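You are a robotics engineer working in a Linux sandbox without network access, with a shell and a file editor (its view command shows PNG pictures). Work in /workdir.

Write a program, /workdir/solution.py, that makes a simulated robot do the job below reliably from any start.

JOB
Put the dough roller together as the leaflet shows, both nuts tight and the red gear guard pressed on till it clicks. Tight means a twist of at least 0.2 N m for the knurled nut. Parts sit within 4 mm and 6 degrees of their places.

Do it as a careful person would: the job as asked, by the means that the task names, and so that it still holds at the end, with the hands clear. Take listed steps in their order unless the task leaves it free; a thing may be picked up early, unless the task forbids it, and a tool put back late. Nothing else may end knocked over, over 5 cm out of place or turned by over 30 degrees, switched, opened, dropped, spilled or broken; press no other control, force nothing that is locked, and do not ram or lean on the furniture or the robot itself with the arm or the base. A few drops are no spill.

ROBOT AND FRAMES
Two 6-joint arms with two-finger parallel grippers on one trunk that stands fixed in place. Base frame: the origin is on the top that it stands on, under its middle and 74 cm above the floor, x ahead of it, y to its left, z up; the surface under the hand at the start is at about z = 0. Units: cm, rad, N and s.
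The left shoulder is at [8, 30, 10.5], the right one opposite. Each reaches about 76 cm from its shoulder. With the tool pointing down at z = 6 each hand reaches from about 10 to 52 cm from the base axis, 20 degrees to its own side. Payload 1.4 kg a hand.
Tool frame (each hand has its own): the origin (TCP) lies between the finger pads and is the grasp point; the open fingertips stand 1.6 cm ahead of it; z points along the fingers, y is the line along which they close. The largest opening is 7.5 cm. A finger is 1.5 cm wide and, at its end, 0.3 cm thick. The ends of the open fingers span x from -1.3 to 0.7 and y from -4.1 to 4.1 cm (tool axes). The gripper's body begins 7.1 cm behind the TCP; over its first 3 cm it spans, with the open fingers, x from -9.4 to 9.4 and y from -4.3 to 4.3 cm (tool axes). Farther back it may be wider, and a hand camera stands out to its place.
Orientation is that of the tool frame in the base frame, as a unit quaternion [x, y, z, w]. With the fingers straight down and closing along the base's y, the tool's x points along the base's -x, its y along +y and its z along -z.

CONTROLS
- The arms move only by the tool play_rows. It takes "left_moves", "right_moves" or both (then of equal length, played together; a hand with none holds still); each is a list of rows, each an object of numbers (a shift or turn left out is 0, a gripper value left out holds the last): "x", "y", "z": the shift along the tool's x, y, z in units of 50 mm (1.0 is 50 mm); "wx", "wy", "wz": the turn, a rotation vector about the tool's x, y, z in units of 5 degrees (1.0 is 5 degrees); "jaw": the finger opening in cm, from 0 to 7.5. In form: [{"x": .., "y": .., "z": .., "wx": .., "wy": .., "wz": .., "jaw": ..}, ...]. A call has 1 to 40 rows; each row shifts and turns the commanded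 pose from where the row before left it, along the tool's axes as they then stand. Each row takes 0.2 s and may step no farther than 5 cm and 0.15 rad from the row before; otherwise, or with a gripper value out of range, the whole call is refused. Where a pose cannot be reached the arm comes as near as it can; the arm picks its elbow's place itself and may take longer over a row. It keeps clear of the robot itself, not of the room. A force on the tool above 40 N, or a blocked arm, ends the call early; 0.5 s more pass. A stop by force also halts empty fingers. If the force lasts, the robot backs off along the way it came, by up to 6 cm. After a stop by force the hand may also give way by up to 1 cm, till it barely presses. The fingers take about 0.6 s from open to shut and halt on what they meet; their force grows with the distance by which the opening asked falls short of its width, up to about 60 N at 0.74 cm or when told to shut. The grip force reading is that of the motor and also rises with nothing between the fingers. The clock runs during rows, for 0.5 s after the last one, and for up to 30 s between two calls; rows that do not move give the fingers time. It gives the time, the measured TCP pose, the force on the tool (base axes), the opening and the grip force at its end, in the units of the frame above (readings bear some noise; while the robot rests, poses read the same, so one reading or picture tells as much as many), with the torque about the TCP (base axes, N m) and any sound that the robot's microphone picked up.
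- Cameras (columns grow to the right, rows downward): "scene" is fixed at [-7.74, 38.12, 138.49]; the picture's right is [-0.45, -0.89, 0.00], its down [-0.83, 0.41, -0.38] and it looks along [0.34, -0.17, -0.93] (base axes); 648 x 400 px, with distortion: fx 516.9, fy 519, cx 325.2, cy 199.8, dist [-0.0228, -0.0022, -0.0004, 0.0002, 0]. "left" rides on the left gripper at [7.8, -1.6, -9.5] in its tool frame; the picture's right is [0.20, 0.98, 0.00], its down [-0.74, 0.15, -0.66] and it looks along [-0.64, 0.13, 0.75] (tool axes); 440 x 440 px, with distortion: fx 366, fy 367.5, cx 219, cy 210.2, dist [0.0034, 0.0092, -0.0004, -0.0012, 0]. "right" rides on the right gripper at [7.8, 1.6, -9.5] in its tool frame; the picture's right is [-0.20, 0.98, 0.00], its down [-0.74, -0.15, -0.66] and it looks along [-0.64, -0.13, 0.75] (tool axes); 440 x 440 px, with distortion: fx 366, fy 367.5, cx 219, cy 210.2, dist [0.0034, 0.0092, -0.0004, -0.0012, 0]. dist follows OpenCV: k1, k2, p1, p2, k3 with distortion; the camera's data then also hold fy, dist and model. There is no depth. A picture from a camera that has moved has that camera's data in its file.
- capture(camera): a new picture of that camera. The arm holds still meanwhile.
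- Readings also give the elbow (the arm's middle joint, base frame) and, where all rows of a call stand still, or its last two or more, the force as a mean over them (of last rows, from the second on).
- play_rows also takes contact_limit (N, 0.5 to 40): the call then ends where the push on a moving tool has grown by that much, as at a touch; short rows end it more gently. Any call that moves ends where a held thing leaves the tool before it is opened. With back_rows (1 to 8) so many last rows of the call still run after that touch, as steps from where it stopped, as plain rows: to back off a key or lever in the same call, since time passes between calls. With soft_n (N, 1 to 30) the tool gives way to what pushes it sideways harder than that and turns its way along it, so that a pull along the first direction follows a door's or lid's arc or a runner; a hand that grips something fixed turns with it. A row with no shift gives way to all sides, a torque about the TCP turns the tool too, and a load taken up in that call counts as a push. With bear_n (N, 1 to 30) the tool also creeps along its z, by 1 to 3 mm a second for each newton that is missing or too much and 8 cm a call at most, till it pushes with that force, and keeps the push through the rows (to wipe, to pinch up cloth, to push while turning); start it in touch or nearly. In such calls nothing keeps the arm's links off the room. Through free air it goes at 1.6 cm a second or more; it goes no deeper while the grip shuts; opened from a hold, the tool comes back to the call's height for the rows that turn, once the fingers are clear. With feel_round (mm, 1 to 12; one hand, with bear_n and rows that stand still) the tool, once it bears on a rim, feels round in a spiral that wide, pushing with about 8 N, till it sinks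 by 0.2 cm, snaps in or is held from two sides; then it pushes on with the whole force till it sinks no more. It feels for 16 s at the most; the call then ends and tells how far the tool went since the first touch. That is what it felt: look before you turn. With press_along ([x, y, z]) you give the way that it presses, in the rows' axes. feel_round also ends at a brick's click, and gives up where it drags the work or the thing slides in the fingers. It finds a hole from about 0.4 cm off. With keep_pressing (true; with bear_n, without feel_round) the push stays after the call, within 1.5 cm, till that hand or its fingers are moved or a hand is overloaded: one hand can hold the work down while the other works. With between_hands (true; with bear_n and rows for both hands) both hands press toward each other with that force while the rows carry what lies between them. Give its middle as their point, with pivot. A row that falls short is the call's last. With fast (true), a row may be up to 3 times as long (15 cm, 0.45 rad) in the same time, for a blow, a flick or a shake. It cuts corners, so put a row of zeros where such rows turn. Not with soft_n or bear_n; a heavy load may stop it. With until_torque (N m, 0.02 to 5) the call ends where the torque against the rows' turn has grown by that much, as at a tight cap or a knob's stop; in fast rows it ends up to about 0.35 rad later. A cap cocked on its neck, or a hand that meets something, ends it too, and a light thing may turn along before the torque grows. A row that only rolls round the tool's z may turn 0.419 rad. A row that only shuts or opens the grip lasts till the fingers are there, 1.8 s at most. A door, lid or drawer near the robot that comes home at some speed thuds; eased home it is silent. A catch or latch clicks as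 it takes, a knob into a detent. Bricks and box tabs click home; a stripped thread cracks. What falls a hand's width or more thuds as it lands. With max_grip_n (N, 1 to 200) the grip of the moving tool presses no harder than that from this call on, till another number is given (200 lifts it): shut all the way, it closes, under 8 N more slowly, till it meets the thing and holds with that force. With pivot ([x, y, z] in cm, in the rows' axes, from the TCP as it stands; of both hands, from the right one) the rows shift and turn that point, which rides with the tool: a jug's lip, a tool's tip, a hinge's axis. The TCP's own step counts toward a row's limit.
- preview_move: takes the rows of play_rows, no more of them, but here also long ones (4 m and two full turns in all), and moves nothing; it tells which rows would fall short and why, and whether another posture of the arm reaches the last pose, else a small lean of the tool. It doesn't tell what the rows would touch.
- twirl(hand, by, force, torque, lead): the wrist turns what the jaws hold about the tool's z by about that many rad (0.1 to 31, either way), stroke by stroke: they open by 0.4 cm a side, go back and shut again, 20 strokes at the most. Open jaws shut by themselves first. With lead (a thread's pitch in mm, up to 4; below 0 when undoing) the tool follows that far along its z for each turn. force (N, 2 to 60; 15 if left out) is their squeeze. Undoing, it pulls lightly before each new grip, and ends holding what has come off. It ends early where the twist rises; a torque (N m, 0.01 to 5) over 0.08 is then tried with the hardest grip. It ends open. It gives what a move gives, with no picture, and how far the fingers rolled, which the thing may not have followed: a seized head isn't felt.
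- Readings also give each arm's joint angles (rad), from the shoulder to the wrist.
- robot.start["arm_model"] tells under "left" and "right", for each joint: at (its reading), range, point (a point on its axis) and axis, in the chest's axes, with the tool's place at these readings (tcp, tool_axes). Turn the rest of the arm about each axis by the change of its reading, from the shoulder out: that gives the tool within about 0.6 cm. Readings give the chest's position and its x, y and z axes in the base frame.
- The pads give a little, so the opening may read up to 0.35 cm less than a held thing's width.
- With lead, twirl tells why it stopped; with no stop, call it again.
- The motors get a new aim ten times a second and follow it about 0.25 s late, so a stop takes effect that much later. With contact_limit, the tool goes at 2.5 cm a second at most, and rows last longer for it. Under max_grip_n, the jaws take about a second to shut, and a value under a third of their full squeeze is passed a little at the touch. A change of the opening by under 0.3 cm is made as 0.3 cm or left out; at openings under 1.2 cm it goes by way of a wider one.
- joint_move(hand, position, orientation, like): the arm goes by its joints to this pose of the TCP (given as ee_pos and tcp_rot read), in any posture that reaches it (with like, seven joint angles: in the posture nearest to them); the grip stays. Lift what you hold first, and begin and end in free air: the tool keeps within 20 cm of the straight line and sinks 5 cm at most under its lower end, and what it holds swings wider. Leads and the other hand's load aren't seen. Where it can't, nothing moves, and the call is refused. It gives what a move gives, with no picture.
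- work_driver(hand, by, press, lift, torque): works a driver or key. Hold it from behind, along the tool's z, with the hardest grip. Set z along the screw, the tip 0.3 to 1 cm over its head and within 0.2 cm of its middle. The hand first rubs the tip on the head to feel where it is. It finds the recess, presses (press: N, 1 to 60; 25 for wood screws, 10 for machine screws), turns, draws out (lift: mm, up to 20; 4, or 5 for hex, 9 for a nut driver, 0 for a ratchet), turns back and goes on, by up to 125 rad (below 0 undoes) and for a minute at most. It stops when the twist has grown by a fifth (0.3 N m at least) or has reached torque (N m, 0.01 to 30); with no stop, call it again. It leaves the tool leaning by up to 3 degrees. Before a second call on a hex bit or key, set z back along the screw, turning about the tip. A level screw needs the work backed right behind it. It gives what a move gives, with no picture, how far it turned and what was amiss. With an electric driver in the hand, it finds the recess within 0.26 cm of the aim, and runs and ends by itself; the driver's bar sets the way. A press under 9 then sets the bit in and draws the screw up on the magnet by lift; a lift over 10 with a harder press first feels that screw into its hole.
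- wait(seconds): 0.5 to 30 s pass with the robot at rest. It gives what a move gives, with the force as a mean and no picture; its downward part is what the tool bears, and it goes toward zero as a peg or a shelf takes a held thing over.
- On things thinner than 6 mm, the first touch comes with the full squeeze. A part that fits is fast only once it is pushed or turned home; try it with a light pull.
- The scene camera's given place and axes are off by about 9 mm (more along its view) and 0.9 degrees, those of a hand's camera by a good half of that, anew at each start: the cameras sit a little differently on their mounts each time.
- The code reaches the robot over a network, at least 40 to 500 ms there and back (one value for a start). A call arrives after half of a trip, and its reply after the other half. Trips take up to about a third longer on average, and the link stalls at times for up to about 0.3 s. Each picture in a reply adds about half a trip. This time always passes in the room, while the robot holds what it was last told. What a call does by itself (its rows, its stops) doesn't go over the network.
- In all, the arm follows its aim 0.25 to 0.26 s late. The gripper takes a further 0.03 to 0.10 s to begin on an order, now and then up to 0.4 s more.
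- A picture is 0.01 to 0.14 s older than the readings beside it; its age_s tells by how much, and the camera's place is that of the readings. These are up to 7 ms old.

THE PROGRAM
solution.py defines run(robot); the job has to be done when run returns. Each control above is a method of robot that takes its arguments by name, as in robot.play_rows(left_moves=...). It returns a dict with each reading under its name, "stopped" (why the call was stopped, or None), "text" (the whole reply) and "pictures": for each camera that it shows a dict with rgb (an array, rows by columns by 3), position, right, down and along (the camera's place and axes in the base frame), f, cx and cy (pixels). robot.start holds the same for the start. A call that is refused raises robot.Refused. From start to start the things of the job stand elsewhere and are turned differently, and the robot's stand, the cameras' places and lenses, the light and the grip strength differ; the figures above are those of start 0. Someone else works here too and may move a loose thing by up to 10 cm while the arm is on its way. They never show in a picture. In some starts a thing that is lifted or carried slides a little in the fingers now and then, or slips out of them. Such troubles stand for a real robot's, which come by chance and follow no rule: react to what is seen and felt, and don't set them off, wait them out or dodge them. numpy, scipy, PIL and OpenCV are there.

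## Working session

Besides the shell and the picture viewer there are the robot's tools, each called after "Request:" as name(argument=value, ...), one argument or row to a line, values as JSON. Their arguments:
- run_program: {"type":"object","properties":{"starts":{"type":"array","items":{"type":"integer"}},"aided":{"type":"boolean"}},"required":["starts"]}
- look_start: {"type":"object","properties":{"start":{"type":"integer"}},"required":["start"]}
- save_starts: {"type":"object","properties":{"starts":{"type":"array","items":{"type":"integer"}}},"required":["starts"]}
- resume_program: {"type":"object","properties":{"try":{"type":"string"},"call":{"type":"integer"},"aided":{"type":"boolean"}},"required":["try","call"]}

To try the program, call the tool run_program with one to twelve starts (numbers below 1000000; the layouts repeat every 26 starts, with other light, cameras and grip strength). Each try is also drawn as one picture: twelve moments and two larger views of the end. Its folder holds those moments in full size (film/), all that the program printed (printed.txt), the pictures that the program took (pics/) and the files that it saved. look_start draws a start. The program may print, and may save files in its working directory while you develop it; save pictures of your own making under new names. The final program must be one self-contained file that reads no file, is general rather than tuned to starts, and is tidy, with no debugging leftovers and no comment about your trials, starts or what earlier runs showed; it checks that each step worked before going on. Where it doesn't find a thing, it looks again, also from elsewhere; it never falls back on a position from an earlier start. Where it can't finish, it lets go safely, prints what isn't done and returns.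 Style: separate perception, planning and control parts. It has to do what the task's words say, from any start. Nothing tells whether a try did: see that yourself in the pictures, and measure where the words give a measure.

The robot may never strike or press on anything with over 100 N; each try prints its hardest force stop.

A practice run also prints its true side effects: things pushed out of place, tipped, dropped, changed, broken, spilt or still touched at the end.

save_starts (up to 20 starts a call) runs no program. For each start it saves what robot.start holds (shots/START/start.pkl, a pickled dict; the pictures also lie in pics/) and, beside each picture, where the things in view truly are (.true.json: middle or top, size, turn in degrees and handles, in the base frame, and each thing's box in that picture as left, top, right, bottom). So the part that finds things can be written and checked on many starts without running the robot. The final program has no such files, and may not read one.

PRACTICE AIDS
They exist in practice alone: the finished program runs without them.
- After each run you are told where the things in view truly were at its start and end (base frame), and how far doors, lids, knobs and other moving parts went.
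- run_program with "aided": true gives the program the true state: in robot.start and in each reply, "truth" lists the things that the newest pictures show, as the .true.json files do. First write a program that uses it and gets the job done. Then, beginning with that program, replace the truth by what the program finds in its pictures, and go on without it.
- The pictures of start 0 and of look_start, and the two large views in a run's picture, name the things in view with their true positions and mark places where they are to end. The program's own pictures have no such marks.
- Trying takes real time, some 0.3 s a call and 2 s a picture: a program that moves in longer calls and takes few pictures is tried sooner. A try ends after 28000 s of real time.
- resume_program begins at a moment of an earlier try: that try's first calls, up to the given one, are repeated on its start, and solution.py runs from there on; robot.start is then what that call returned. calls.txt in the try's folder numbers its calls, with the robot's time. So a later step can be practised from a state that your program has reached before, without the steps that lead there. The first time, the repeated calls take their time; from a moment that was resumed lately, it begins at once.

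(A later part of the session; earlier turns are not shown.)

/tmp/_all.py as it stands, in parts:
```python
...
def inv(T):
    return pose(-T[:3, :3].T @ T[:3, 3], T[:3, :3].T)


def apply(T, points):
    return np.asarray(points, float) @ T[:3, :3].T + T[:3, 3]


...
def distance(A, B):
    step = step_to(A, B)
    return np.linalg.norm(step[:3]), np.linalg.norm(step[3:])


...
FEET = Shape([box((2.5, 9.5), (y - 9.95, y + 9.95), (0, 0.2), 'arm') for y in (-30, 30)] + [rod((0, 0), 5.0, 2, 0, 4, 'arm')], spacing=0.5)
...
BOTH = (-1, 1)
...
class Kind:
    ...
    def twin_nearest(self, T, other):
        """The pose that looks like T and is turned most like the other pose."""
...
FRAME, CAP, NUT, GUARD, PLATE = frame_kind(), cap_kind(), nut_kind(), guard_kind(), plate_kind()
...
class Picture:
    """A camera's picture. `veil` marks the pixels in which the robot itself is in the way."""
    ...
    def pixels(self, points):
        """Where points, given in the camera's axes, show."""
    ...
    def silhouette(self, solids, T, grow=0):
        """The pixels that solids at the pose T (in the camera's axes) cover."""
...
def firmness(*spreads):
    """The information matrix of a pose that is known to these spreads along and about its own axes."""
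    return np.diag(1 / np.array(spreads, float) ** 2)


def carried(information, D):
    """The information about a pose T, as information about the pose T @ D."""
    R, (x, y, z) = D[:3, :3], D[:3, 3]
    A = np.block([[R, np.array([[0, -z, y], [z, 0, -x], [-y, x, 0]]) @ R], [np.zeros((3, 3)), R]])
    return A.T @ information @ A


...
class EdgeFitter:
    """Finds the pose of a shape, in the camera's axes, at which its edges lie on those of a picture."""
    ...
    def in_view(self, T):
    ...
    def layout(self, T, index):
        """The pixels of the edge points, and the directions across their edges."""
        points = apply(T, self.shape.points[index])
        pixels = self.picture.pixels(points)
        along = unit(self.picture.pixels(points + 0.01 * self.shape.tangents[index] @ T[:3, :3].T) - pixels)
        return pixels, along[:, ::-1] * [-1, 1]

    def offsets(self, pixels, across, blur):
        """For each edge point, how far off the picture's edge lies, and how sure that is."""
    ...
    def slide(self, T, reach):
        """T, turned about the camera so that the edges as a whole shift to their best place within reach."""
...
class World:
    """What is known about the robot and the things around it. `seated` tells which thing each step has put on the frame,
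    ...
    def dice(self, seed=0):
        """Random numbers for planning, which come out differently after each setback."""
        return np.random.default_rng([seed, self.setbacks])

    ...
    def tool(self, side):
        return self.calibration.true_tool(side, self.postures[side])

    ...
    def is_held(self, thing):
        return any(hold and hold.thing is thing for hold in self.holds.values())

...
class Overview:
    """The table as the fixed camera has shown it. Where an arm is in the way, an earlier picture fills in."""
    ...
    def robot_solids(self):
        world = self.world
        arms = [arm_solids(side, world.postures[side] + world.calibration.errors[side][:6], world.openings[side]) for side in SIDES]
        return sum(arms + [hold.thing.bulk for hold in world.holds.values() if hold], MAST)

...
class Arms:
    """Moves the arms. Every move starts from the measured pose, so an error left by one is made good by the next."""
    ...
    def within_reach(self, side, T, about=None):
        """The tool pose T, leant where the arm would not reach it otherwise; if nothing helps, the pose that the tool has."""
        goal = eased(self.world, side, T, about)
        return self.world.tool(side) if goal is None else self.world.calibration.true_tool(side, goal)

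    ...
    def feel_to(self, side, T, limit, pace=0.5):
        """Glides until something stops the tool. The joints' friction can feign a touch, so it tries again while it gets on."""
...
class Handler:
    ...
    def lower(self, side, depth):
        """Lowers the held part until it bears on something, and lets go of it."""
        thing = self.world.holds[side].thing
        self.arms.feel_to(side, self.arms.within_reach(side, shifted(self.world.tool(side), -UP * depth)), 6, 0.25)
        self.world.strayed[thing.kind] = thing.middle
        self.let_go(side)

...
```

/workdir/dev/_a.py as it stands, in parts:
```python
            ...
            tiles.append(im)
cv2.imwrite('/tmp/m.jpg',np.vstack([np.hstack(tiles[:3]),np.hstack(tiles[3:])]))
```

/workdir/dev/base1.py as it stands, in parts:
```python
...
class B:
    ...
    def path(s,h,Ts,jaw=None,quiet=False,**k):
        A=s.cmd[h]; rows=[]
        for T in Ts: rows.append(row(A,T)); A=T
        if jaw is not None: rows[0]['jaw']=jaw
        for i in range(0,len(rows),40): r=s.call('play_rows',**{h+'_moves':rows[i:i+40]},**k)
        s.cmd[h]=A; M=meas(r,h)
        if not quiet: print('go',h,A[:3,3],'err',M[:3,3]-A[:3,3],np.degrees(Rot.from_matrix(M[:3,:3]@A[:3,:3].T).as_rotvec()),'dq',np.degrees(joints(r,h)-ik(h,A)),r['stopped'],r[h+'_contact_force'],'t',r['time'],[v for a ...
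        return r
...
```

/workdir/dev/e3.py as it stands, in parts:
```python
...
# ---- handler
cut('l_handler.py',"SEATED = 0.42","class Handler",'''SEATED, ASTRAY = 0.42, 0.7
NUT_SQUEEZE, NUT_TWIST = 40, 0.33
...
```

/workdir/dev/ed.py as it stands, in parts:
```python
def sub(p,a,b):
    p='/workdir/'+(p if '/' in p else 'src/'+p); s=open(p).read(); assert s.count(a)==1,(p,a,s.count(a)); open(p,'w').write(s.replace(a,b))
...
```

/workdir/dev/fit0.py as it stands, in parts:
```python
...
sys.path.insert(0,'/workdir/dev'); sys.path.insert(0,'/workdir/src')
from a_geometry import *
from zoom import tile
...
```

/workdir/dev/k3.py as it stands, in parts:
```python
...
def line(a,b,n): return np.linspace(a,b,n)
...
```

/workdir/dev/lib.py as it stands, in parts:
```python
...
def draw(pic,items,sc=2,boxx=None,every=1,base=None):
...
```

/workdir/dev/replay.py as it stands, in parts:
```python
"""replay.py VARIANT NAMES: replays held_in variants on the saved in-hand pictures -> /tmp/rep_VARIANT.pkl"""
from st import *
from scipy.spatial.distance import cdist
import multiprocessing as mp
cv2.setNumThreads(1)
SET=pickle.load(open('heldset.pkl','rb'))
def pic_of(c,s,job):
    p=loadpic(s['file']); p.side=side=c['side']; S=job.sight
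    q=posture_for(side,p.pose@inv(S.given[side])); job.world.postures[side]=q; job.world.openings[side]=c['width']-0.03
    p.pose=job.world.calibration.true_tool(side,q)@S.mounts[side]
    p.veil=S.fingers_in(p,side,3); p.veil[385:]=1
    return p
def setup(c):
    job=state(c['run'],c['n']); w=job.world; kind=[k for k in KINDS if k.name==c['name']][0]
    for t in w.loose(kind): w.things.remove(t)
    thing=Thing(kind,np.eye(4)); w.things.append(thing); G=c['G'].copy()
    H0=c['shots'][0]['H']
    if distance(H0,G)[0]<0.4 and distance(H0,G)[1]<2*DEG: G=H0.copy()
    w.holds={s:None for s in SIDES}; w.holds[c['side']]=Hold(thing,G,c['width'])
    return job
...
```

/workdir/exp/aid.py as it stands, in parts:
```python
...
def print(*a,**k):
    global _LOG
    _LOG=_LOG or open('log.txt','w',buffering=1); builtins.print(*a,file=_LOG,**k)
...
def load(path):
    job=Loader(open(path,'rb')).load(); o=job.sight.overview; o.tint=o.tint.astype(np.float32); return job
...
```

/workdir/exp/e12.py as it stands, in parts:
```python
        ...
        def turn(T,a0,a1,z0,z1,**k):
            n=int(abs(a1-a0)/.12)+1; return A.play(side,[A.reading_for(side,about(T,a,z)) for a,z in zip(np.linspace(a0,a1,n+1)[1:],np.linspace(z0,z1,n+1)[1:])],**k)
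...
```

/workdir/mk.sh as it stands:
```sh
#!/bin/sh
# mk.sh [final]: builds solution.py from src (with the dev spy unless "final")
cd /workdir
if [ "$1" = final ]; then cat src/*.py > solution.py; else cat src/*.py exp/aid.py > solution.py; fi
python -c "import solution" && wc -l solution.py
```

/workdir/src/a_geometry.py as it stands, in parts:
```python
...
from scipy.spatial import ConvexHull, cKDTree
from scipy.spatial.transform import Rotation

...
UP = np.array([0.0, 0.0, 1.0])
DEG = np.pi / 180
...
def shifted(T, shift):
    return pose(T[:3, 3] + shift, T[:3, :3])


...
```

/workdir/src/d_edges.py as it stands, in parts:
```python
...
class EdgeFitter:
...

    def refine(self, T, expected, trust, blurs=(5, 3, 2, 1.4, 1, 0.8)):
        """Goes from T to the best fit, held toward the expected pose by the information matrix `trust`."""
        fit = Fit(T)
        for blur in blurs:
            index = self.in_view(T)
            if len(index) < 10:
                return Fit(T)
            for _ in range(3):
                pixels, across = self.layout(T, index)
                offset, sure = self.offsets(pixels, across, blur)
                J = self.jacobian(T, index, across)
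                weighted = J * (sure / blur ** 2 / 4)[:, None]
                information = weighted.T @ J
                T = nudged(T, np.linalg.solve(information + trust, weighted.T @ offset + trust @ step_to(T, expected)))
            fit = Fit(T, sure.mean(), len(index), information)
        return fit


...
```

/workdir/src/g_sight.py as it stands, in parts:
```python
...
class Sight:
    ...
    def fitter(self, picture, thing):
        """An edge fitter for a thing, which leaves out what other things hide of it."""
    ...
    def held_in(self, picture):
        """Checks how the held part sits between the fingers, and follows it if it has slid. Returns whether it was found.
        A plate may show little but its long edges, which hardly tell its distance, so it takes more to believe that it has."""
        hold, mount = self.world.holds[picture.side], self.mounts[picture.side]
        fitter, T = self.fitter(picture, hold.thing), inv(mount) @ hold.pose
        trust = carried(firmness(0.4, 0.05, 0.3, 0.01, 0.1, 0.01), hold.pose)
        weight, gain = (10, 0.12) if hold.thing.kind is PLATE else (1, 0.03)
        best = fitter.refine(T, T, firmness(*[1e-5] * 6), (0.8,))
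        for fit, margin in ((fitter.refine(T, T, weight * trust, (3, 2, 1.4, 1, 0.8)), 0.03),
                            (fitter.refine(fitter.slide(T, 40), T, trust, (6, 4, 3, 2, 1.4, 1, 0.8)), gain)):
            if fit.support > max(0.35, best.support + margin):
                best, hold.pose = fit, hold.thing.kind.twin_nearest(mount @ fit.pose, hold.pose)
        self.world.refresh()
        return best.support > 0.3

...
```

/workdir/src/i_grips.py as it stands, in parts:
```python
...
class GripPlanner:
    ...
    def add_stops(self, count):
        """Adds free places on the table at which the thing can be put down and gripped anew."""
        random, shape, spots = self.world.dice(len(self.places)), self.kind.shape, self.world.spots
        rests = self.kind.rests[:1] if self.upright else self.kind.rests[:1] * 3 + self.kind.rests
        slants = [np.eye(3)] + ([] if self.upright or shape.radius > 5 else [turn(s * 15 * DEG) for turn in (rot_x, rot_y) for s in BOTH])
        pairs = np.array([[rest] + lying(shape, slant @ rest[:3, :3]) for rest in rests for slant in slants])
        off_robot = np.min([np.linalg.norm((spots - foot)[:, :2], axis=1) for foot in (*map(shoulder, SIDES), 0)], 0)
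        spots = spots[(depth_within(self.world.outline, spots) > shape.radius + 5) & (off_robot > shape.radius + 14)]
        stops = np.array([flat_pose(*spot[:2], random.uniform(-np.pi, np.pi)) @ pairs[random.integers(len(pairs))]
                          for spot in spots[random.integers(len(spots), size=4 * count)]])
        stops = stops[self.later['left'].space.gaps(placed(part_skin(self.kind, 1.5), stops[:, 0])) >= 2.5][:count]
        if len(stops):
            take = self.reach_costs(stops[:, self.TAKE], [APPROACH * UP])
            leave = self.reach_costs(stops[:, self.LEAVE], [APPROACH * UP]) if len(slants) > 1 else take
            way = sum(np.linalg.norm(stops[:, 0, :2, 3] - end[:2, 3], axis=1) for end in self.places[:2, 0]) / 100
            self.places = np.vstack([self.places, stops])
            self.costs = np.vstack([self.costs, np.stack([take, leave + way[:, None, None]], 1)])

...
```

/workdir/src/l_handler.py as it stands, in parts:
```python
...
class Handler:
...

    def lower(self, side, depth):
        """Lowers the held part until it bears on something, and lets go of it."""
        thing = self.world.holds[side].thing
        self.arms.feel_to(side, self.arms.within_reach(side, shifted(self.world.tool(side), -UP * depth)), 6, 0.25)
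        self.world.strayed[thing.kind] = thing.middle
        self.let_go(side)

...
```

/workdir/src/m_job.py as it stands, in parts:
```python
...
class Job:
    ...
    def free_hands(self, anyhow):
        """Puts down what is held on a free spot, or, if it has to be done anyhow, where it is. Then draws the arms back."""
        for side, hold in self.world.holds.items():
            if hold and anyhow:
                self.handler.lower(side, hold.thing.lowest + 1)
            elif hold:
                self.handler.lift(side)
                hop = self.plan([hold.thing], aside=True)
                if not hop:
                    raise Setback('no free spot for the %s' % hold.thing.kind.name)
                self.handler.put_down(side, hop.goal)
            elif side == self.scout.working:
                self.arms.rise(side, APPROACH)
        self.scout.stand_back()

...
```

```bash
cd /workdir && cat src/k_scout.py; sed -n 140,265p src/c_parts.py
```

```text
# ======================================================================================
# Control: looking for things
# ======================================================================================

SURVEY_ANGLES = (65 * DEG, 20 * DEG, 105 * DEG)


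def sits(step, off):
    """Whether a part with this pose in its seat's axes is in its place. A nut may be anywhere on its stud, and for
    the guard its click is the finer proof."""
    corners, scale = step.kind.shape.corners, 2.5 if step.kind is GUARD else 1
    moved = apply(off, corners) - corners - UP * np.clip(off[2, 3], 0, STUD_TOP - step.seat[2, 3]) * (step.kind is NUT)
    return np.linalg.norm(moved.mean(0)) < 0.45 * scale and np.linalg.norm(moved, axis=1).max() < 0.75 * scale


class Scout:
    """Moves the arms so that the cameras show what is needed. One arm works at a time, while the other is parked."""

    def __init__(self, world, arms, sight):
        self.world, self.arms, self.sight, self.overview = world, arms, sight, sight.overview
        self.working, self.searched = None, collections.defaultdict(collections.Counter)

    def stand_back(self, outward=SURVEY_ANGLES[0]):
        for side in sorted(SIDES, key=lambda side: side != self.working):
            self.arms.park(side, outward)

    def take_stock(self):
        self.sight.overlook()
        self.overview.take_stock()

    def survey(self):
        """Finds what is on the table, moving the arms out of the fixed camera's way."""
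        self.overview.take_stock()
        for side in SIDES:
            self.arms.rise(side, max(0, 20 - self.world.tool(side)[2, 3]))
        for angle in SURVEY_ANGLES:
            self.stand_back(angle)
            self.world.things.clear()
            self.take_stock()
            if not any(kind.grips or kind is FRAME for kind in self.world.missing()):
                break

    def view(self, points, sides, used=(), near=None):
        """Brings the camera of one of these arms to where it shows some points, away from the postures used before.
        Returns that arm's side, or None."""
        world, least = self.world, max(19, 1.3 * np.linalg.norm(np.ptp(points, axis=0)))
        options = [(side, least + np.array(more)) for side in sides for more in ((0, 10), (10, 25))]
        options += [(side, ranges) for ranges in ((17, least + 3), (45, 75)) for side in sides]
        for side, ranges in options:
            close_to = near if near is not None and side == sides[0] else world.postures[side]
            posture = viewpoint(world, side, self.sight.mounts[side], points, ranges, used, close_to)
            if posture is not None and side != self.working:
                self.take_over(side)
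                return self.view(points, [side], used, close_to)
            if posture is not None:
                self.arms.park(other_side(side))
                self.arms.travel(side, posture, FULL_OPENING)
                return side
        return None

    def views(self, points, sides, count, near=None):
        """Goes to one view of some points after the other, and yields the side of the arm that has it."""
        used = []
        while len(used) < count and (side := self.view(points, sides, used, near)):
            used.append(self.world.postures[side])
            yield side

    def nearer_first(self, point):
        return sorted(SIDES, key=lambda side: np.linalg.norm(point - shoulder(side)))

    def take_over(self, side):
        """Lets an arm work. The first time, and when the frame may have moved, it looks at the frame from a few places."""
        self.arms.park(other_side(side))
        self.working, frame, calibration = side, self.world.frame, self.world.calibration
        for _ in self.views(frame.middle[None], [side], 7) if frame and not calibration.is_sound(side) else ():
            self.sight.frame_in(self.sight.look(side))
            if calibration.is_sound(side):
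                break

    def inspect(self, thing, hop):
        """Measures a loose part closely, from near the grip that is planned, until a view bears out what was thought before."""
        side, seen, faced = hop.side if hop else self.nearer_first(thing.middle)[0], [], False
        self.take_over(side)
        near = eased(self.world, side, backed_off(hop.start @ hop.grip.pose, 7)) if hop else None
        for count, viewer in enumerate(self.views(thing.extent, [side, other_side(side)], 5 if thing.kind is GUARD else 3, near)):
            T, plain = self.sight.recognise_around(viewer, thing)
            if T is not None:
                seen.append(thing.pose)
                thing.pose, thing.exact, faced = T, True, faced or plain
            if T is not None and faced and any(thing.kind.lie_alike(T, earlier) for earlier in seen) or count and not seen:
                break
        if not seen:
            self.overview.refuted.append(thing)
            self.overview.forget(thing)
            self.world.lose(thing)
            raise Lost('the %s is not where it was' % thing.kind.name)

    def confirm(self, side, step):
        """Checks that the part that has just been let go sits in its place."""
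        thing, seen = self.world.seated[step], None
        for viewer in itertools.chain([side], self.views(thing.extent, [side, other_side(side)], 2)):
            off = self.sight.off_seat(viewer, step, thing)
            if off is not None:
                if sits(step, off):
                    return
                seen = off
        self.world.unseat(step)
        if seen is None:
            self.world.lose(thing)
            raise Lost('the %s is not to be seen on the frame' % thing.kind.name)
        thing.pose = self.world.seat(step) @ seen
        raise Setback('the %s does not sit in its place' % thing.kind.name)

    def find(self, kind):
        """Sees to it that a loose thing of this kind is known: by the fixed camera if it can, or else by the hands' cameras.
        Returns None or, if it is nowhere to be seen, a plate under which it may lie."""
        world = self.world
        for angle in SURVEY_ANGLES:
            if not world.loose(kind):
                self.stand_back(angle)
                self.take_stock()
        if world.loose(kind) or self.hunt(kind):
            return None
        self.overview.refuted.clear()
        for plate in world.loose(PLATE):
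            self.inspect(plate, None)
        raised = [plate for plate in world.loose(PLATE) if plate.middle[2] > 1.2 and kind.grips]
        if not raised:
            raise Setback('no %s is to be found' % kind.name)
        return max(raised, key=lambda plate: lifted_gaps(plate, world.things, [0])[0])

    def found_seated(self, step):
        """Looks whether a part that has gone astray has ended up in its place after all."""
        world, thing = self.world, Thing(step.kind, self.world.seat(step))
        for side in self.views(thing.extent, self.nearer_first(thing.middle), 2):
            off = self.sight.off_seat(side, step, thing, 0.5)
            if off is not None:
                thing.pose = world.seat(step) @ off
                world.things.append(thing)
                if sits(step, off) and step.kind is not GUARD:
                    world.set_in(step, thing)
                return True
        return False

    def found_on_base(self, kind):
        """Looks whether a small part that has gone astray has fallen on the frame's base, on either side of the rolls."""
        for s in BOTH if kind in SMALL_PARTS else ():
            points = apply(self.world.frame.pose, [(x, 4.5 * s, BASE_TOP + 0.5) for x in (-4.5, 0, 4.5, 11)])
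            for side in self.views(points, self.nearer_first(points[1]), 2):
                self.sight.search_with(side, on_base=True)
                if self.world.loose(kind):
                    return True
        return False

    def hunt(self, kind):
        """Looks over the table with the hands' cameras: first where the fixed one cannot see, and where the part was lost."""
        world, spots = self.world, self.world.spots
        doubt = np.where(self.overview.shows(spots), 0.1, 1.0)
        if kind in world.strayed:
            near_frame = world.frame and np.linalg.norm((world.strayed[kind] - world.frame.middle)[:2]) < 20
            if near_frame and (any(map(self.found_seated, world.open_steps(kind))) or self.found_on_base(kind)):
                return True
            doubt *= 1 + 20 * np.exp(-np.linalg.norm((spots - world.strayed[kind])[:, :2], axis=1) / 8)
        close, searched = cKDTree(spots).query_ball_point(spots, 7), self.searched[kind]
        for _ in range(8):
            left = doubt * 0.2 ** np.array([searched[tuple(spot)] for spot in spots])
            target = np.argmax([left[some].sum() for some in close])
            searched.update(map(tuple, spots[close[target]]))
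            if side := self.view(spots[target][None], self.nearer_first(spots[target])):
                searched.update(map(tuple, spots[self.sight.search_with(side)]))
                if world.loose(kind):
                    searched.clear()
                    return True
        return False


def nut_kind():
    solids = [rod((0, 0), 0.845, 2, 0, 0.64, 'brass'), rod((0, 0), 1.37, 2, 0.64, 1.61, 'brass', sides=32),
              rod((0, 0), 0.828, 2, 1.72, 1.73, 'steel')]
    shape = Shape(solids, [ring(circle((0, 0), 0.326), 2, z) for z in (0, 1.73)], 0.08)
    twins = [pose(R=rot_z(a * DEG)) for a in range(0, 360, 20)]
    rests = lying(shape, np.eye(3), UPSIDE_DOWN, ON_FACE, rot_y(45 * DEG))
    grips = grips_at((0, 0, 0.35), Y, -Z, NUT_WIDTH)[:12] + grips_at((0, 0, 0.75), Y, -Z, NUT_WIDTH, 1.0, (47, 52))[:2]
    return Kind('nut', shape, 2, twins, rests, grips, grips_round((0, 0, 1.05), Y, -Z, NUT_WIDTH)[:8], round_about=2)


def guard_kind():
    shape = Shape([box((0.99, 1.23), (-2.77, 2.77), (0, 11.88), 'red'), box((-1.23, 1.23), (-2.77, 2.77), (11.64, 11.88), 'red')]
                  + [box((-1.23, 1.23), (s * 2.53, s * 2.77), (0, 11.88), 'red') for s in BOTH])
    grips = [grip for x, z, cost in ((0.2, 9.6, 0), (0.6, 10.4, 0.5), (0.2, 8.0, 0.5), (0.9, 10.8, 1.2), (0.7, 8.8, 0.8), (-0.3, 10.4, 0.8))
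             for grip in grips_at((x, 0, z), Y, -Z, 5.6, cost, range(-70, 50, 10))]
    grips += [grip for s in BOTH for y, z, cost in ((2.2, 10.4, 2.0), (1.9, 10.9, 3.6))
              for grip in grips_at((0, s * y, z), X, -Z, 2.5, cost, range(-30, 70, 10))]
    turning = [grip for z in (1.8, 6.0, 10.0) for grip in grips_round((0.2, 0, z), Y, -Z, 5.6, range(0, 90, 15))]
    turning += [grip for s in BOTH for grip in grips_round((0, s * 2.3, 11.2), X, -Z, 2.5, range(0, 90, 15))]
    rests = lying(shape, np.eye(3), ON_FACE, ON_FACE.T, ON_SIDE, ON_SIDE.T, UPSIDE_DOWN)
    return Kind('guard', shape, 1, rests=rests, grips=grips, turning=turning)


def plate_kind():
    holes = [ring(circle((s * UPRIGHT_X, 0), 0.39, 16), 2, 0.48) for s in BOTH]
    shape = Shape([box((-8, 8), (-2.5, 2.5), (0.02, 0.48), 'white')]
                  + [box((s * 5.41, s * 5.78), (-2.5, 2.5), (0.48, 1.68), 'white') for s in BOTH], holes)
    grips = [grip for x in (0, -1.5, 1.5) for grip in grips_at((x, 0, 0.04), Y, -Z, 5.0, 0.6 + 0.3 * x * x)]
    grips += [grip for s in BOTH for y in (0, -1.0, 1.0, -2.0, 2.0)
              for grip in grips_at((s * 5.6, y, 0.68), X, -Z, 0.4, 0.3 * y * y, (0, 10, 20, 27, 32, 36, 40, -10, -20))]
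    grips += [grip for s in BOTH for y in (-2.3, 2.3) for grip in grips_at((s * 5.6, y, 0.68), X, -Z, 0.4, 2.0, (34, 37, 40, 43))]
    usual = lying(shape, np.eye(3), rot_x(15 * DEG), rot_y(7 * DEG)) + [pose(1.2 * UP)]
    return Kind('plate', shape, 2, [np.eye(4), HALF_TURN], usual[:1], grips, usual=usual)


def roll_rest_kind():
    solids = [box((-8.5, 8.5), (-6, 6), (0, 0.4), 'brown')]
    for x, y in itertools.product((-6.9, 6.9), (-4.5, 4.5)):
        solids.append(box((x - 0.5, x + 0.5), (y - 1.2, y + 1.2), (0.4, 4.0), 'brown'))
        solids += [box((x - 0.5, x + 0.5), (y + s * 0.7, y + s * 1.2), (4.0, 4.8), 'brown') for s in BOTH]
    return Kind('roll rest', Shape(solids, spacing=0.3), twins=[np.eye(4), HALF_TURN])


def plate_rest_kind():
    solids = [box((s * 3.5, s * 4.5), (-7.2, 7.2), (0, 1.2), 'brown') for s in BOTH] + [box((-3.5, 3.5), (-0.5, 0.5), (0, 0.8), 'brown')]
    return Kind('plate rest', Shape(solids, spacing=0.3), twins=[np.eye(4), HALF_TURN])


def leaflet_kind():
    sheet = prism([(0, 0), (0.6, 0), (13.6, 26.5), (13, 26.7)], 0, -21, 21, 'steel')
    prop = prism([(8, 15), (19.5, 0), (8, 0)], 0, -19, 19, 'steel')
    return Kind('leaflet', Shape([sheet], spacing=0.6), behind=[prop, box((-150, 150), (19, 40), (0, 150), 'wall')])


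FRAME, CAP, NUT, GUARD, PLATE = frame_kind(), cap_kind(), nut_kind(), guard_kind(), plate_kind()
SHORT_BEARING = bearing_kind('short bearing', 2.4, 'brass', [(0, 0.22, 0), (1.2, 0.9, 1.0), (-1.2, 0.9, 1.0), (1.5, 0.9, 2.0), (-1.5, 0.9, 2.0)])
TALL_BEARING = bearing_kind('tall bearing', 4.2, 'black', [(0, 1.7, 0)])
PLAIN_ROLL, WHEEL_ROLL = roll_kind('plain roll', False), roll_kind('handwheel roll', True)
ROLL_REST, PLATE_REST, LEAFLET = roll_rest_kind(), plate_rest_kind(), leaflet_kind()
ROLLING_PIN = Kind('rolling pin', Shape([rod((0, 2.75), 2.75, 0, -13, 13, 'wood'), rod((0, 2.75), 1.3, 0, -21, 21, 'wood')], spacing=0.5),
                   twins=[np.eye(4), HALF_TURN])
SMALL_PARTS = [CAP, TALL_BEARING, SHORT_BEARING, NUT]
BY_SIZE = [[LEAFLET], [FRAME], [WHEEL_ROLL, PLAIN_ROLL, PLATE], [GUARD], [ROLL_REST], [PLATE_REST], [ROLLING_PIN], SMALL_PARTS]


@dataclass(eq=False)
class Step:
    """A part's place in the frame's axes. `way` holds the shifts from that place, in their order, through which the
    part comes to it; at the last one it is still free. `catch` is how far above its place a thread or clip stops it,
    and `glides` how far above it the part may be let go, to slide home by itself."""
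    kind: Kind
    seat: np.ndarray
    way: list
    catch: float = 0.0
    glides: float = 0.0

    @property
    def legs(self):
        return list(zip(self.way, self.way[1:] + [np.r_[self.way[-1][:2], self.catch]]))


def straight_down(kind, x, y, z, *levels, **more):
    return Step(kind, pose((x, y, z)), [UP * (level - z) for level in levels], **more)


# The steps in the leaflet's order; those within one list may come in either order.
ENDS = (-UPRIGHT_X, UPRIGHT_X)
STAGES = [
    [straight_down(SHORT_BEARING, x, 0, SLOT_FLOOR, UPRIGHT_TOP + 0.45) for x in ENDS],
    [straight_down(PLAIN_ROLL, 0, 0, SLOT_FLOOR + 1.56, UPRIGHT_TOP + 1.2, SLOT_FLOOR + 4.6)],
    [straight_down(TALL_BEARING, x, 0, SLOT_FLOOR + 2.4, UPRIGHT_TOP + 0.45) for x in ENDS],
    [straight_down(WHEEL_ROLL, 0, 0, SLOT_FLOOR + 5.76, UPRIGHT_TOP + 1.9)],
    [straight_down(CAP, x, 0, UPRIGHT_TOP, STUD_TOP + 0.4) for x in ENDS],
    [straight_down(NUT, x, STUD_Y, UPRIGHT_TOP + 1.2, STUD_TOP + 0.4, catch=0.6) for x in ENDS],
    [Step(GUARD, pose((10.15, 0, BASE_TOP)), [np.array([2.0, 0, 2.3]), np.array([0.35, 0, 2.3])], catch=0.6)],
    [straight_down(PLATE, 0, s * PLATE_Y, WING_TOP + 0.2, PLATE_PIN_TOP + 0.7, glides=0.25) for s in BOTH]]
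CAPPED_FRAME = Shape(FRAME.shape.solids + [CAP.shape.solids[0].moved(pose((x, 0, UPRIGHT_TOP))) for x in ENDS],
                     [ring(circle((x, s * STUD_Y), 0.378, 16), 2, UPRIGHT_TOP + 1.2) for x in ENDS for s in BOTH], 0.25)


@dataclass(eq=False)
class Thing:
    """Something on the table. `exact` tells that a hand's camera has measured it since it last moved."""
    kind: Kind
    pose: np.ndarray
    exact: bool = False

    @property
    def middle(self):
        return apply(self.pose, self.kind.shape.middle)

    @property
    def lowest(self):
        return apply(self.pose, self.kind.shape.corners)[:, 2].min()

    @property
    def extent(self):
        """The corners of the box around it."""
        return apply(self.pose, list(itertools.product(*zip(self.kind.shape.low, self.kind.shape.high))))

    @property
    def bulk(self):
        """The solids to keep clear of."""
        return [solid.moved(self.pose) for solid in self.kind.shape.solids + self.kind.behind]
```

```bash
cat /tmp/bash_jobs.1000/664c64b35400/std{out,err} | cut -c1-140
```

```text
cap 68 {'log': [0.6, 2.7, 4.9, 5.1], 'fair': [0.5, 3.0, 4.8, 5.0]}
   035_43 276 L10 n6 ok d0.01 1 4 4 4 4 | 1 4 4 4 4
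   035_51 217 L10 n5 ok d0.01 0 5 5 5 5 | 0 5 5 4 4
   035_75 305 L20 n6 ok d0.01 4 4 4 4 4 4 | 4 4 4 4 4 4
   036_55 255 L10 n6 ok d0.00 -4 -4 -4 -4 -4 | -4 -4 -4 -5 -5
   038_135 239 L30 n9 ok d0.05 0 5 5 5 5 5 | 0 5 5 5 5 5
   038_72 365 L10 n11 ok d0.53 -1 -1 -1 -1 -1 13 | -1 2 2 2 2 9
   043_78 195 L10 n5 ok d0.00 -0 -5 -5 -5 -5 | -0 -5 -5 -5 -5
nut 68 {'log': [0.3, 1.4, 2.9, 3.4], 'fair': [0.3, 1.3, 2.2, 3.5]}
   035_75 507 L40 n5 ok d0.49 -2 -1 -0 -0 -0 | -2 -2 -2 -2 -2
   035_83 294 L40 n5 ok d0.43 0 0 0 0 0 | -1 -1 -1 -1 -1
   035_83 452 L46 n6 ok d0.40 -0 -0 -0 1 1 | -1 -1 -1 -1 -1
   036_101 482 L40 n8 ok d0.40 -1 -1 -1 -1 -1 | -2 -2 -2 -2 -2
   036_109 487 L40 n1 FAIL d0.44 -0 | -1
   036_109 691 L46 n8 ok d0.51 -1 -1 3 3 3 3 3 | -0 -0 -0 -0 -0 -0 -0
   038_127 430 L40 n5 ok d0.49 -2 -2 -2 -2 -2 | -2 -2 -1 -1 -3
   038_135 331 L40 n5 FAIL d0.45 0 -1 -1 -1 -1 | -2 -2 -2 -2 -2
   038_135 366 L40 n9 ok d0.42 -1 -1 -1 -1 -1 | -2 -2 -2 -2 -2
   038_56 341 L40 n5 ok d0.46 1 1 1 1 1 | -0 -0 -0 -0 -0
   038_71 416 L51 n6 ok d0.36 3 3 3 2 2 | -6 1 1 1 1
plate 63 {'log': [0.2, 0.9, 3.1, 11.1], 'fair': [0.2, 0.8, 3.0, 10.7]}
   043_1032 509 L0 n6 ok d0.04 4 5 5 5 5 5 | 4 4 4 4 4 5
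   043_1032 532 L20 n6 ok d0.01 -4 -8 -11 -11 -11 -11 | -4 -7 -11 -11 -11 -11
guard 36 {'log': [0.3, 1.6, 2.6, 3.7], 'fair': [0.3, 1.6, 2.6, 3.7]}
   035_52 471 L0 n11 ok d0.01 -4 -4 -4 -4 -4 -4 | -4 -4 -4 -4 -4 -4
plain roll 35 {'log': [0.4, 1.4, 2.2, 7.1], 'fair': [0.5, 1.3, 1.6, 7.1]}
   035_75 64 L10 n34 FAIL d0.01 -0 -6 -7 -7 -7 -7 | -0 -6 -7 -7 -7 -7
handwheel roll 37 {'log': [0.2, 0.7, 1.0, 1.1], 'fair': [0.2, 0.7, 1.0, 1.1]}

real	9m47.330s
user	18m10.650s
sys	0m29.475s
```

```bash
cd /workdir/dev && cat > repview.py <<'E'
from replay import *
R=pickle.load(open('/tmp/rep_'+sys.argv[1]+'.pkl','rb')); tiles=[]
for a in sys.argv[2:]:
    run,n,k=a.split(':'); c=[c for c in SET if c['run']==run.replace('_','_start') and c['n']==int(n)][0]; job=setup(c); k=int(k)
    p=pic_of(c,c['shots'][k],job); sh=job.world.holds[c['side']].thing.kind.shape; m=job.sight.mounts[c['side']]
    for H in (c['shots'][k]['H'],R[c['run'],c['n']][k][0]):
        im=draw(p,[(sh,inv(m)@H)],2); uv=p.pixels(apply(inv(m)@H,sh.corners)); r=min(220,np.ptp(uv,axis=0).max()/2+15); cc=np.clip((uv.min(0)+uv.max(0))/2,r,440-r)
        im=im[int(2*(cc[1]-r)):int(2*(cc[1]+r)),int(2*(cc[0]-r)):int(2*(cc[0]+r))]; tiles.append(cv2.resize(im,(400,400),interpolation=cv2.INTER_AREA))
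while len(tiles)%4: tiles.append(tiles[0]*0)
cv2.imwrite('/tmp/m.jpg',np.vstack([np.hstack(tiles[i:i+4]) for i in range(0,len(tiles),4)]))
E
python repview.py fair 038_72:365:3 035_75:64:3 038_135:366:2 036_109:691:2; awk '/^== #64 /,/Setback/' ../runs/035_start75/log.txt | grep -a "off z" | awk 'NR%3==1' | cut -c1-60 | head -12
```

```text
     off z12.4 [0.48 0.2  0.47] 4.4deg frame 0.75/285 F [ 1.
     off z9.1 [-0.29  0.11  2.27] 0.4deg frame 0.73/279 F [ 
     off z6.1 [ 0.22 -0.06  2.32] 0.5deg frame 0.69/297 F [ 
     off z6.1 [0.12 0.23 1.14] 0.3deg frame 0.74/284 F [-0.4
     off z6.1 [-0.04  0.45  0.99] 5.1deg frame 0.72/279 F [-
     off z9.1 [ 0.22  0.76 -1.43] 3.5deg frame 0.73/297 F [ 
     off z6.1 [-0.14  0.02  1.91] 0.9deg frame 0.72/278 F [4
     off z6.1 [-0.03  0.27  0.86] 2.1deg frame 0.73/268 F [-
     off z6.1 [0.07 0.45 1.05] 4.0deg frame 0.74/266 F [-15.
     off z9.1 [ 0.09  0.67 -1.46] 3.0deg frame 0.61/265 F [ 
     off z6.1 [-0.17  0.23  2.49] 2.7deg frame 0.73/288 F [ 
```

View /tmp/m.jpg

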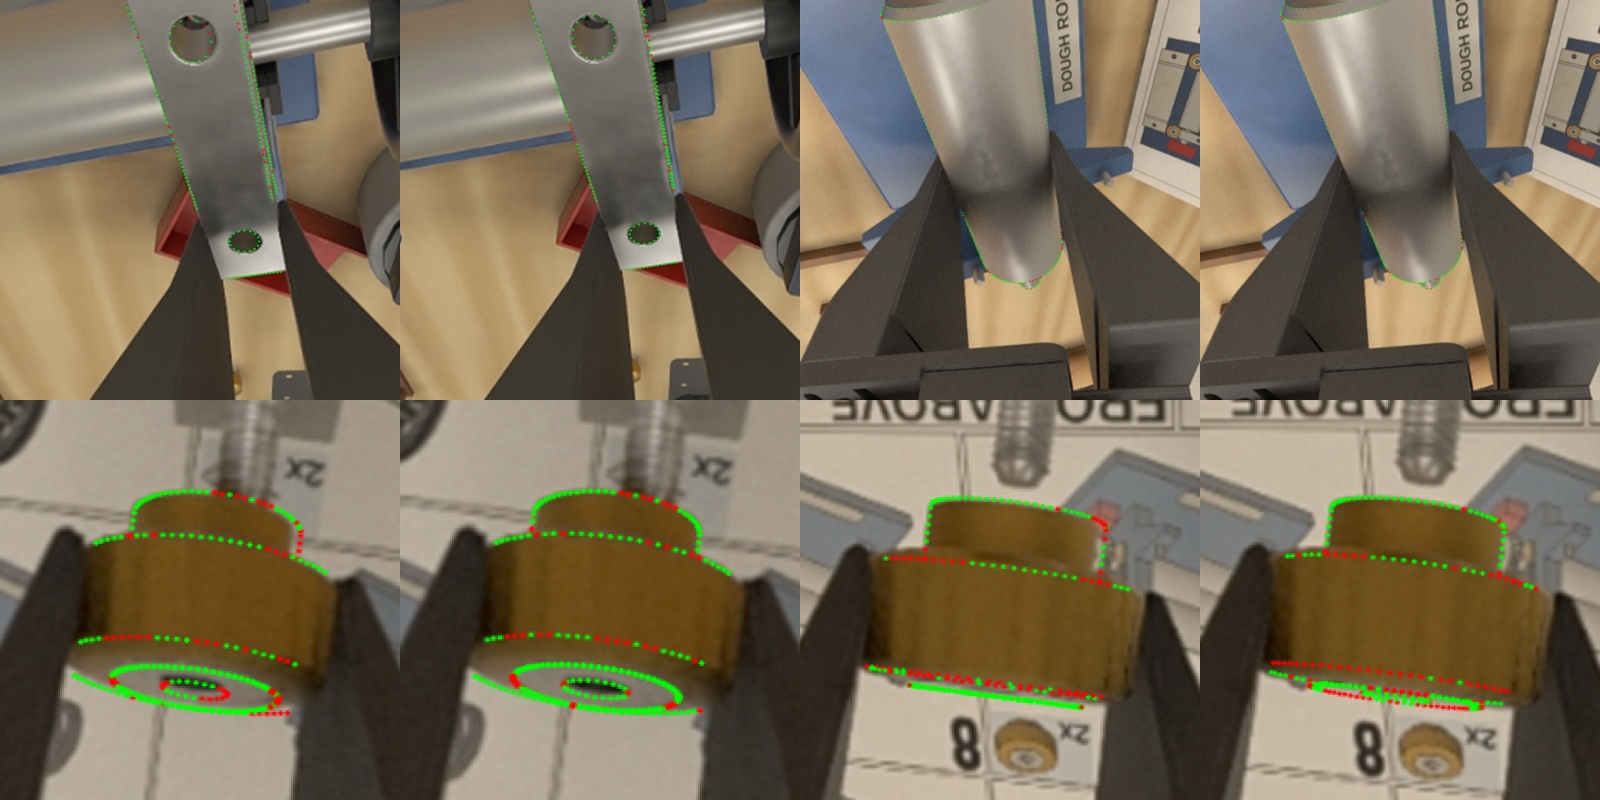

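```bash
cd /workdir && cp -r src old/src_043 && cat dev/ed.py | head -20; head -22 src/a_geometry.py; cat > dev/_e.py <<'E'
from ed import *
sub('d_edges','''    def refine(self, T, expected''','''    def evidence(self, T):
        """How much of the shape's edges the picture bears out beyond chance, and how much of them there is to see.
        Edges that fall together count once, so a pose gains nothing by laying several on one strong line."""
        index = self.in_view(T)
        if len(index) < 10:
            return 0.0, 0.0
        pixels, across = self.layout(T, index)
        share = 1 / np.exp(-cdist(pixels, pixels, 'sqeuclidean') / 4.5).sum(1)
        return share @ (self.offsets(pixels, across, 0.8)[1] - 0.3), share.sum()

    def refine(self, T, expected''')
sub('g_sight','''        trust = carried(firmness(0.4, 0.05, 0.3, 0.01, 0.1, 0.01), hold.pose)
        weight, gain = (10, 0.12) if hold.thing.kind is PLATE else (1, 0.03)
        best = fitter.refine(T, T, firmness(*[1e-5] * 6), (0.8,))
        for fit, margin in ((fitter.refine(T, T, weight * trust, (3, 2, 1.4, 1, 0.8)), 0.03),
                            (fitter.refine(fitter.slide(T, 40), T, trust, (6, 4, 3, 2, 1.4, 1, 0.8)), gain)):
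            if fit.support > max(0.35, best.support + margin):
                best, hold.pose = fit, hold.thing.kind.twin_nearest(mount @ fit.pose, hold.pose)
''','''        sliding, swinging = (carried(firmness(0.4, 0.05, 0.3, 0.01, swing, 0.01), hold.pose) for swing in (0.01, 0.1))
        weight, gain = (10, 0.12) if hold.thing.kind is PLATE else (1, 0.03)
        best, (to_beat, length) = fitter.refine(T, T, firmness(*[1e-5] * 6), (0.8,)), fitter.evidence(T)
        slid, blurs = fitter.slide(T, 40), (6, 4, 3, 2, 1.4, 1, 0.8)
        for fit, margin in ((fitter.refine(T, T, weight * swinging, blurs[2:]), 0.03),
                            (fitter.refine(slid, T, sliding, blurs), gain), (fitter.refine(slid, T, swinging, blurs), gain)):
            evidence = fitter.evidence(fit.pose)
            if fit.support > 0.35 and evidence[0] > to_beat + margin * length:
                best, (to_beat, length) = fit, evidence
                hold.pose = hold.thing.kind.twin_nearest(mount @ fit.pose, hold.pose)
''')
sub('i_grips','''        """Adds free places on the table at which the thing can be put down and gripped anew."""
        random, shape, spots = self.world.dice(len(self.places)), self.kind.shape, self.world.spots
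        rests = self.kind.rests[:1] if self.upright else self.kind.rests[:1] * 3 + self.kind.rests
        slants = [np.eye(3)] + ([] if self.upright or shape.radius > 5 else [turn(s * 15 * DEG) for turn in (rot_x, rot_y) for s in BOTH])
''','''        """Adds free places on the table at which the thing can be put down and gripped anew. An upright thing stays
        upright, unless it is already in the hand and the first such places have not done."""
        random, shape, spots = self.world.dice(len(self.places)), self.kind.shape, self.world.spots
        level = self.upright and not (self.world.is_held(self.thing) and len(self.places) > 2)
        rests = self.kind.rests[:1] if level else self.kind.rests[:1] * 3 + self.kind.rests
        slants = [np.eye(3)] + ([] if level or shape.radius > 5 else [turn(s * 15 * DEG) for turn in (rot_x, rot_y) for s in BOTH])
''')
sub('l_handler','''    def lower(self, side, depth):
        """Lowers the held part until it bears on something, and lets go of it."""
        thing = self.world.holds[side].thing
        self.arms.feel_to(side, self.arms.within_reach(side, shifted(self.world.tool(side), -UP * depth)), 6, 0.25)
''','''    def lower(self, side, depth, limit=6):
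        """Lowers the held part until it bears on something, and lets go of it."""
        thing = self.world.holds[side].thing
        self.arms.feel_to(side, self.arms.within_reach(side, shifted(self.world.tool(side), -UP * depth)), limit, 0.25)
''')
sub('m_job','self.handler.lower(side, hold.thing.lowest + 1)','self.handler.lower(side, hold.thing.lowest + 1, 15)')
sub('a_geometry','from scipy.spatial.transform','from scipy.spatial.distance import cdist\nfrom scipy.spatial.transform')
E
cd dev && python _e.py; grep -n "22" ../src/e_calibration.py ../src/g_sight.py | head; sed -n 1,87p ../src/g_sight.py
```

```text
def sub(p,a,b):
    p='/workdir/'+(p if '/' in p else 'src/'+p); s=open(p).read(); assert s.count(a)==1,(p,a,s.count(a)); open(p,'w').write(s.replace(a,b))
def cut(p,a,b,new):
    """replaces from the start of a up to (not including) b; b None = to the end"""
    p='/workdir/'+(p if '/' in p else 'src/'+p); s=open(p).read(); assert s.count(a)==1,(p,a,s.count(a)); i=s.index(a); j=len(s) if b is None else s.index(b,i); open(p,'w').write(s[:i]+new+s[j:])
"""Assembles the dough roller as its leaflet shows.

Lengths are in cm, angles in rad, forces in N. A pose is a 4 x 4 matrix.
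"""
import collections
import functools
import itertools
from dataclasses import dataclass, field

import cv2
import numpy as np
from scipy.optimize import least_squares, linear_sum_assignment
from scipy.sparse.csgraph import dijkstra
from scipy.spatial import ConvexHull, cKDTree
from scipy.spatial.transform import Rotation

# ======================================================================================
# Geometry
# ======================================================================================

UP = np.array([0.0, 0.0, 1.0])
DEG = np.pi / 180
../src/g_sight.py:31:        T = fitter.slide(given, 22)


# ======================================================================================
# Perception: keeping what is known up to date
# ======================================================================================

def size_rank(thing):
    return next(rank for rank, group in enumerate(BY_SIZE) if thing.kind in group)


class Overview:
    """The table as the fixed camera has shown it. Where an arm is in the way, an earlier picture fills in."""

    def __init__(self, world, shot):
        self.world, self.picture, self.refuted = world, Picture(shot), []
        self.tint, self.known = np.zeros(self.picture.rgb.shape, np.float32), np.zeros(self.picture.veil.shape, bool)
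        self.table = table_by_place(self.picture)
        self.register()
        self.add(shot)

    def robot_solids(self):
        world = self.world
        arms = [arm_solids(side, world.postures[side] + world.calibration.errors[side][:6], world.openings[side]) for side in SIDES]
        return sum(arms + [hold.thing.bulk for hold in world.holds.values() if hold], MAST)

    def register(self):
        """Corrects the camera's given pose by where the robot's feet show."""
        picture, given = self.picture, inv(self.picture.pose)
        fitter = EdgeFitter(picture, FEET)
        picture.veil = picture.silhouette(self.robot_solids(), given)
        T = fitter.slide(given, 22)
        picture.veil = picture.silhouette(self.robot_solids(), T)
        trust = carried(firmness(0.6, 0.6, 0.9, 0.01, 0.01, 0.01), given)
        picture.pose = inv(fitter.refine(T, given, trust, (3, 2, 1.4, 1, 0.8)).pose)

    def add(self, shot):
        picture = Picture(shot)
        picture.pose = self.picture.pose
        picture.veil = picture.silhouette(self.robot_solids() + COLUMNS + FEET.solids, inv(picture.pose), 4)
        fresh = picture.veil == 0
        self.tint[fresh], self.known[fresh] = tints_of(picture, self.table)[fresh], True
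        self.world.outline = table_outline(picture, self.tint, self.known)
        grid = np.array([(x, y, 0) for x in range(-4, 72, 2) for y in range(-90, 91, 2)], float)
        out = np.min([np.linalg.norm(grid[:, :2] - shoulder(side)[:2], axis=1) for side in SIDES], 0)
        self.world.spots = grid[(out > 8) & (out < 62) & (depth_within(self.world.outline, grid) > 1)]

    def forget(self, thing):
        """Drops what the pictures showed of a thing, as it is about to be elsewhere."""
        self.known[self.picture.silhouette(thing.bulk, inv(self.picture.pose), 4) > 0] = False

    def shows(self, places):
        """Which places on the table have been seen, with nothing in front of them."""
        self.picture.veil = self.picture.silhouette([solid for thing in self.world.things if thing.kind is not LEAFLET
                                                     for solid in thing.bulk], inv(self.picture.pose), 2) | ~self.known
        return self.picture.shows(self.picture.project(places))

    def take_stock(self):
        """Strikes off the things that the pictures no longer bear out, and searches for the missing ones."""
        world = self.world
        finder = Finder(self.picture, self.tint, self.known, world.outline)
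        for thing in world.seated.values():
            finder.claim(thing)
        for thing in sorted(world.things, key=size_rank):
            if thing not in world.seated.values() and not world.is_held(thing):
                here, near = (finder.match(thing.kind, thing.pose, reach) for reach in (0.8, 3))
                least = max(Finder.GOOD, 0.75 * near.quality) if thing.kind is FRAME or not thing.exact else 0
                if here.seen > 0.5 and here.quality < least:
                    world.lose(thing)
                else:
                    finder.claim(thing)
        for find in finder.search(world.missing(), world.strayed, self.refuted):
            world.add(find.kind, find.pose)


class Sight:
    """Takes pictures and measures things in them."""

    FOUND, SURE = 0.4, 0.48

    def __init__(self, robot, world, arms):
        self.robot, self.world, self.arms = robot, world, arms
        self.overview = Overview(world, robot.start['pictures']['scene'])
        self.given, self.mounts, self.tables, self.finger_shots = {}, {}, {}, {side: [] for side in SIDES}
        for side in SIDES:
            picture = Picture(robot.start['pictures'][side])
            self.given[side] = self.mounts[side] = inv(arms.read[side]) @ picture.pose
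            self.learn_mount(side, picture)Traceback (most recent call last):
  File "/workdir/dev/_e.py", line 2, in <module>
    sub('d_edges','''    def refine(self, T, expected''','''    def evidence(self, T):
    ~~~^^^^^^^^^^^^^^^^^^^^^^^^^^^^^^^^^^^^^^^^^^^^^^^^^^^^^^^^^^^^^^^^^^^^^^^^^^^^^^^
            """How much of the shape's edges the picture bears out beyond chance, and how much of them there is to see.
            ^^^^^^^^^^^^^^^^^^^^^^^^^^^^^^^^^^^^^^^^^^^^^^^^^^^^^^^^^^^^^^^^^^^^^^^^^^^^^^^^^^^^^^^^^^^^^^^^^^^^^^^^^^^
    ...<7 lines>...
    
    
        def refine(self, T, expected''')
        ^^^^^^^^^^^^^^^^^^^^^^^^^^^^^^^^
  File "/workdir/dev/ed.py", line 2, in sub
    p='/workdir/'+(p if '/' in p else 'src/'+p); s=open(p).read(); assert s.count(a)==1,(p,a,s.count(a)); open(p,'w').write(s.replace(a,b))
                                                   ~~~~^^^
FileNotFoundError: [Errno 2] No such file or directory: '/workdir/src/d_edges'
```

```bash
cd /workdir/dev && sed -i -E "s/^sub\('([a-z_]+)',/sub('\1.py',/" _e.py && python _e.py && cat > _a.py <<'E'
from st import *
import types
class R:
    def __init__(s,st): s.start=st
bad=0; n=0
for d in sorted(glob.glob('/workdir/shots/*')):
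    if not os.path.exists(d+'/start.pkl'): continue
    st=pickle.load(open(d+'/start.pkl','rb')); w=World(); a=Arms(R(st),w)
    o=Overview.__new__(Overview); o.world=w; p=o.picture=Picture(st['pictures']['scene']); given=inv(p.pose)
    f=EdgeFitter(p,FEET); p.veil=p.silhouette(o.robot_solids(),given)
    A,B=f.slide(given,22),f.slide(given,30); n+=1
    if distance(A,B)[1]>1e-4: print(d,np.degrees(distance(A,B)[1]))
print(n)
E
python _a.py
```

```text
119
```

```bash
cd /workdir && sed -i 's/fitter.slide(given, 22)/fitter.slide(given, 28)/' src/g_sight.py && ./mk.sh
```

```text
2940 solution.py
```

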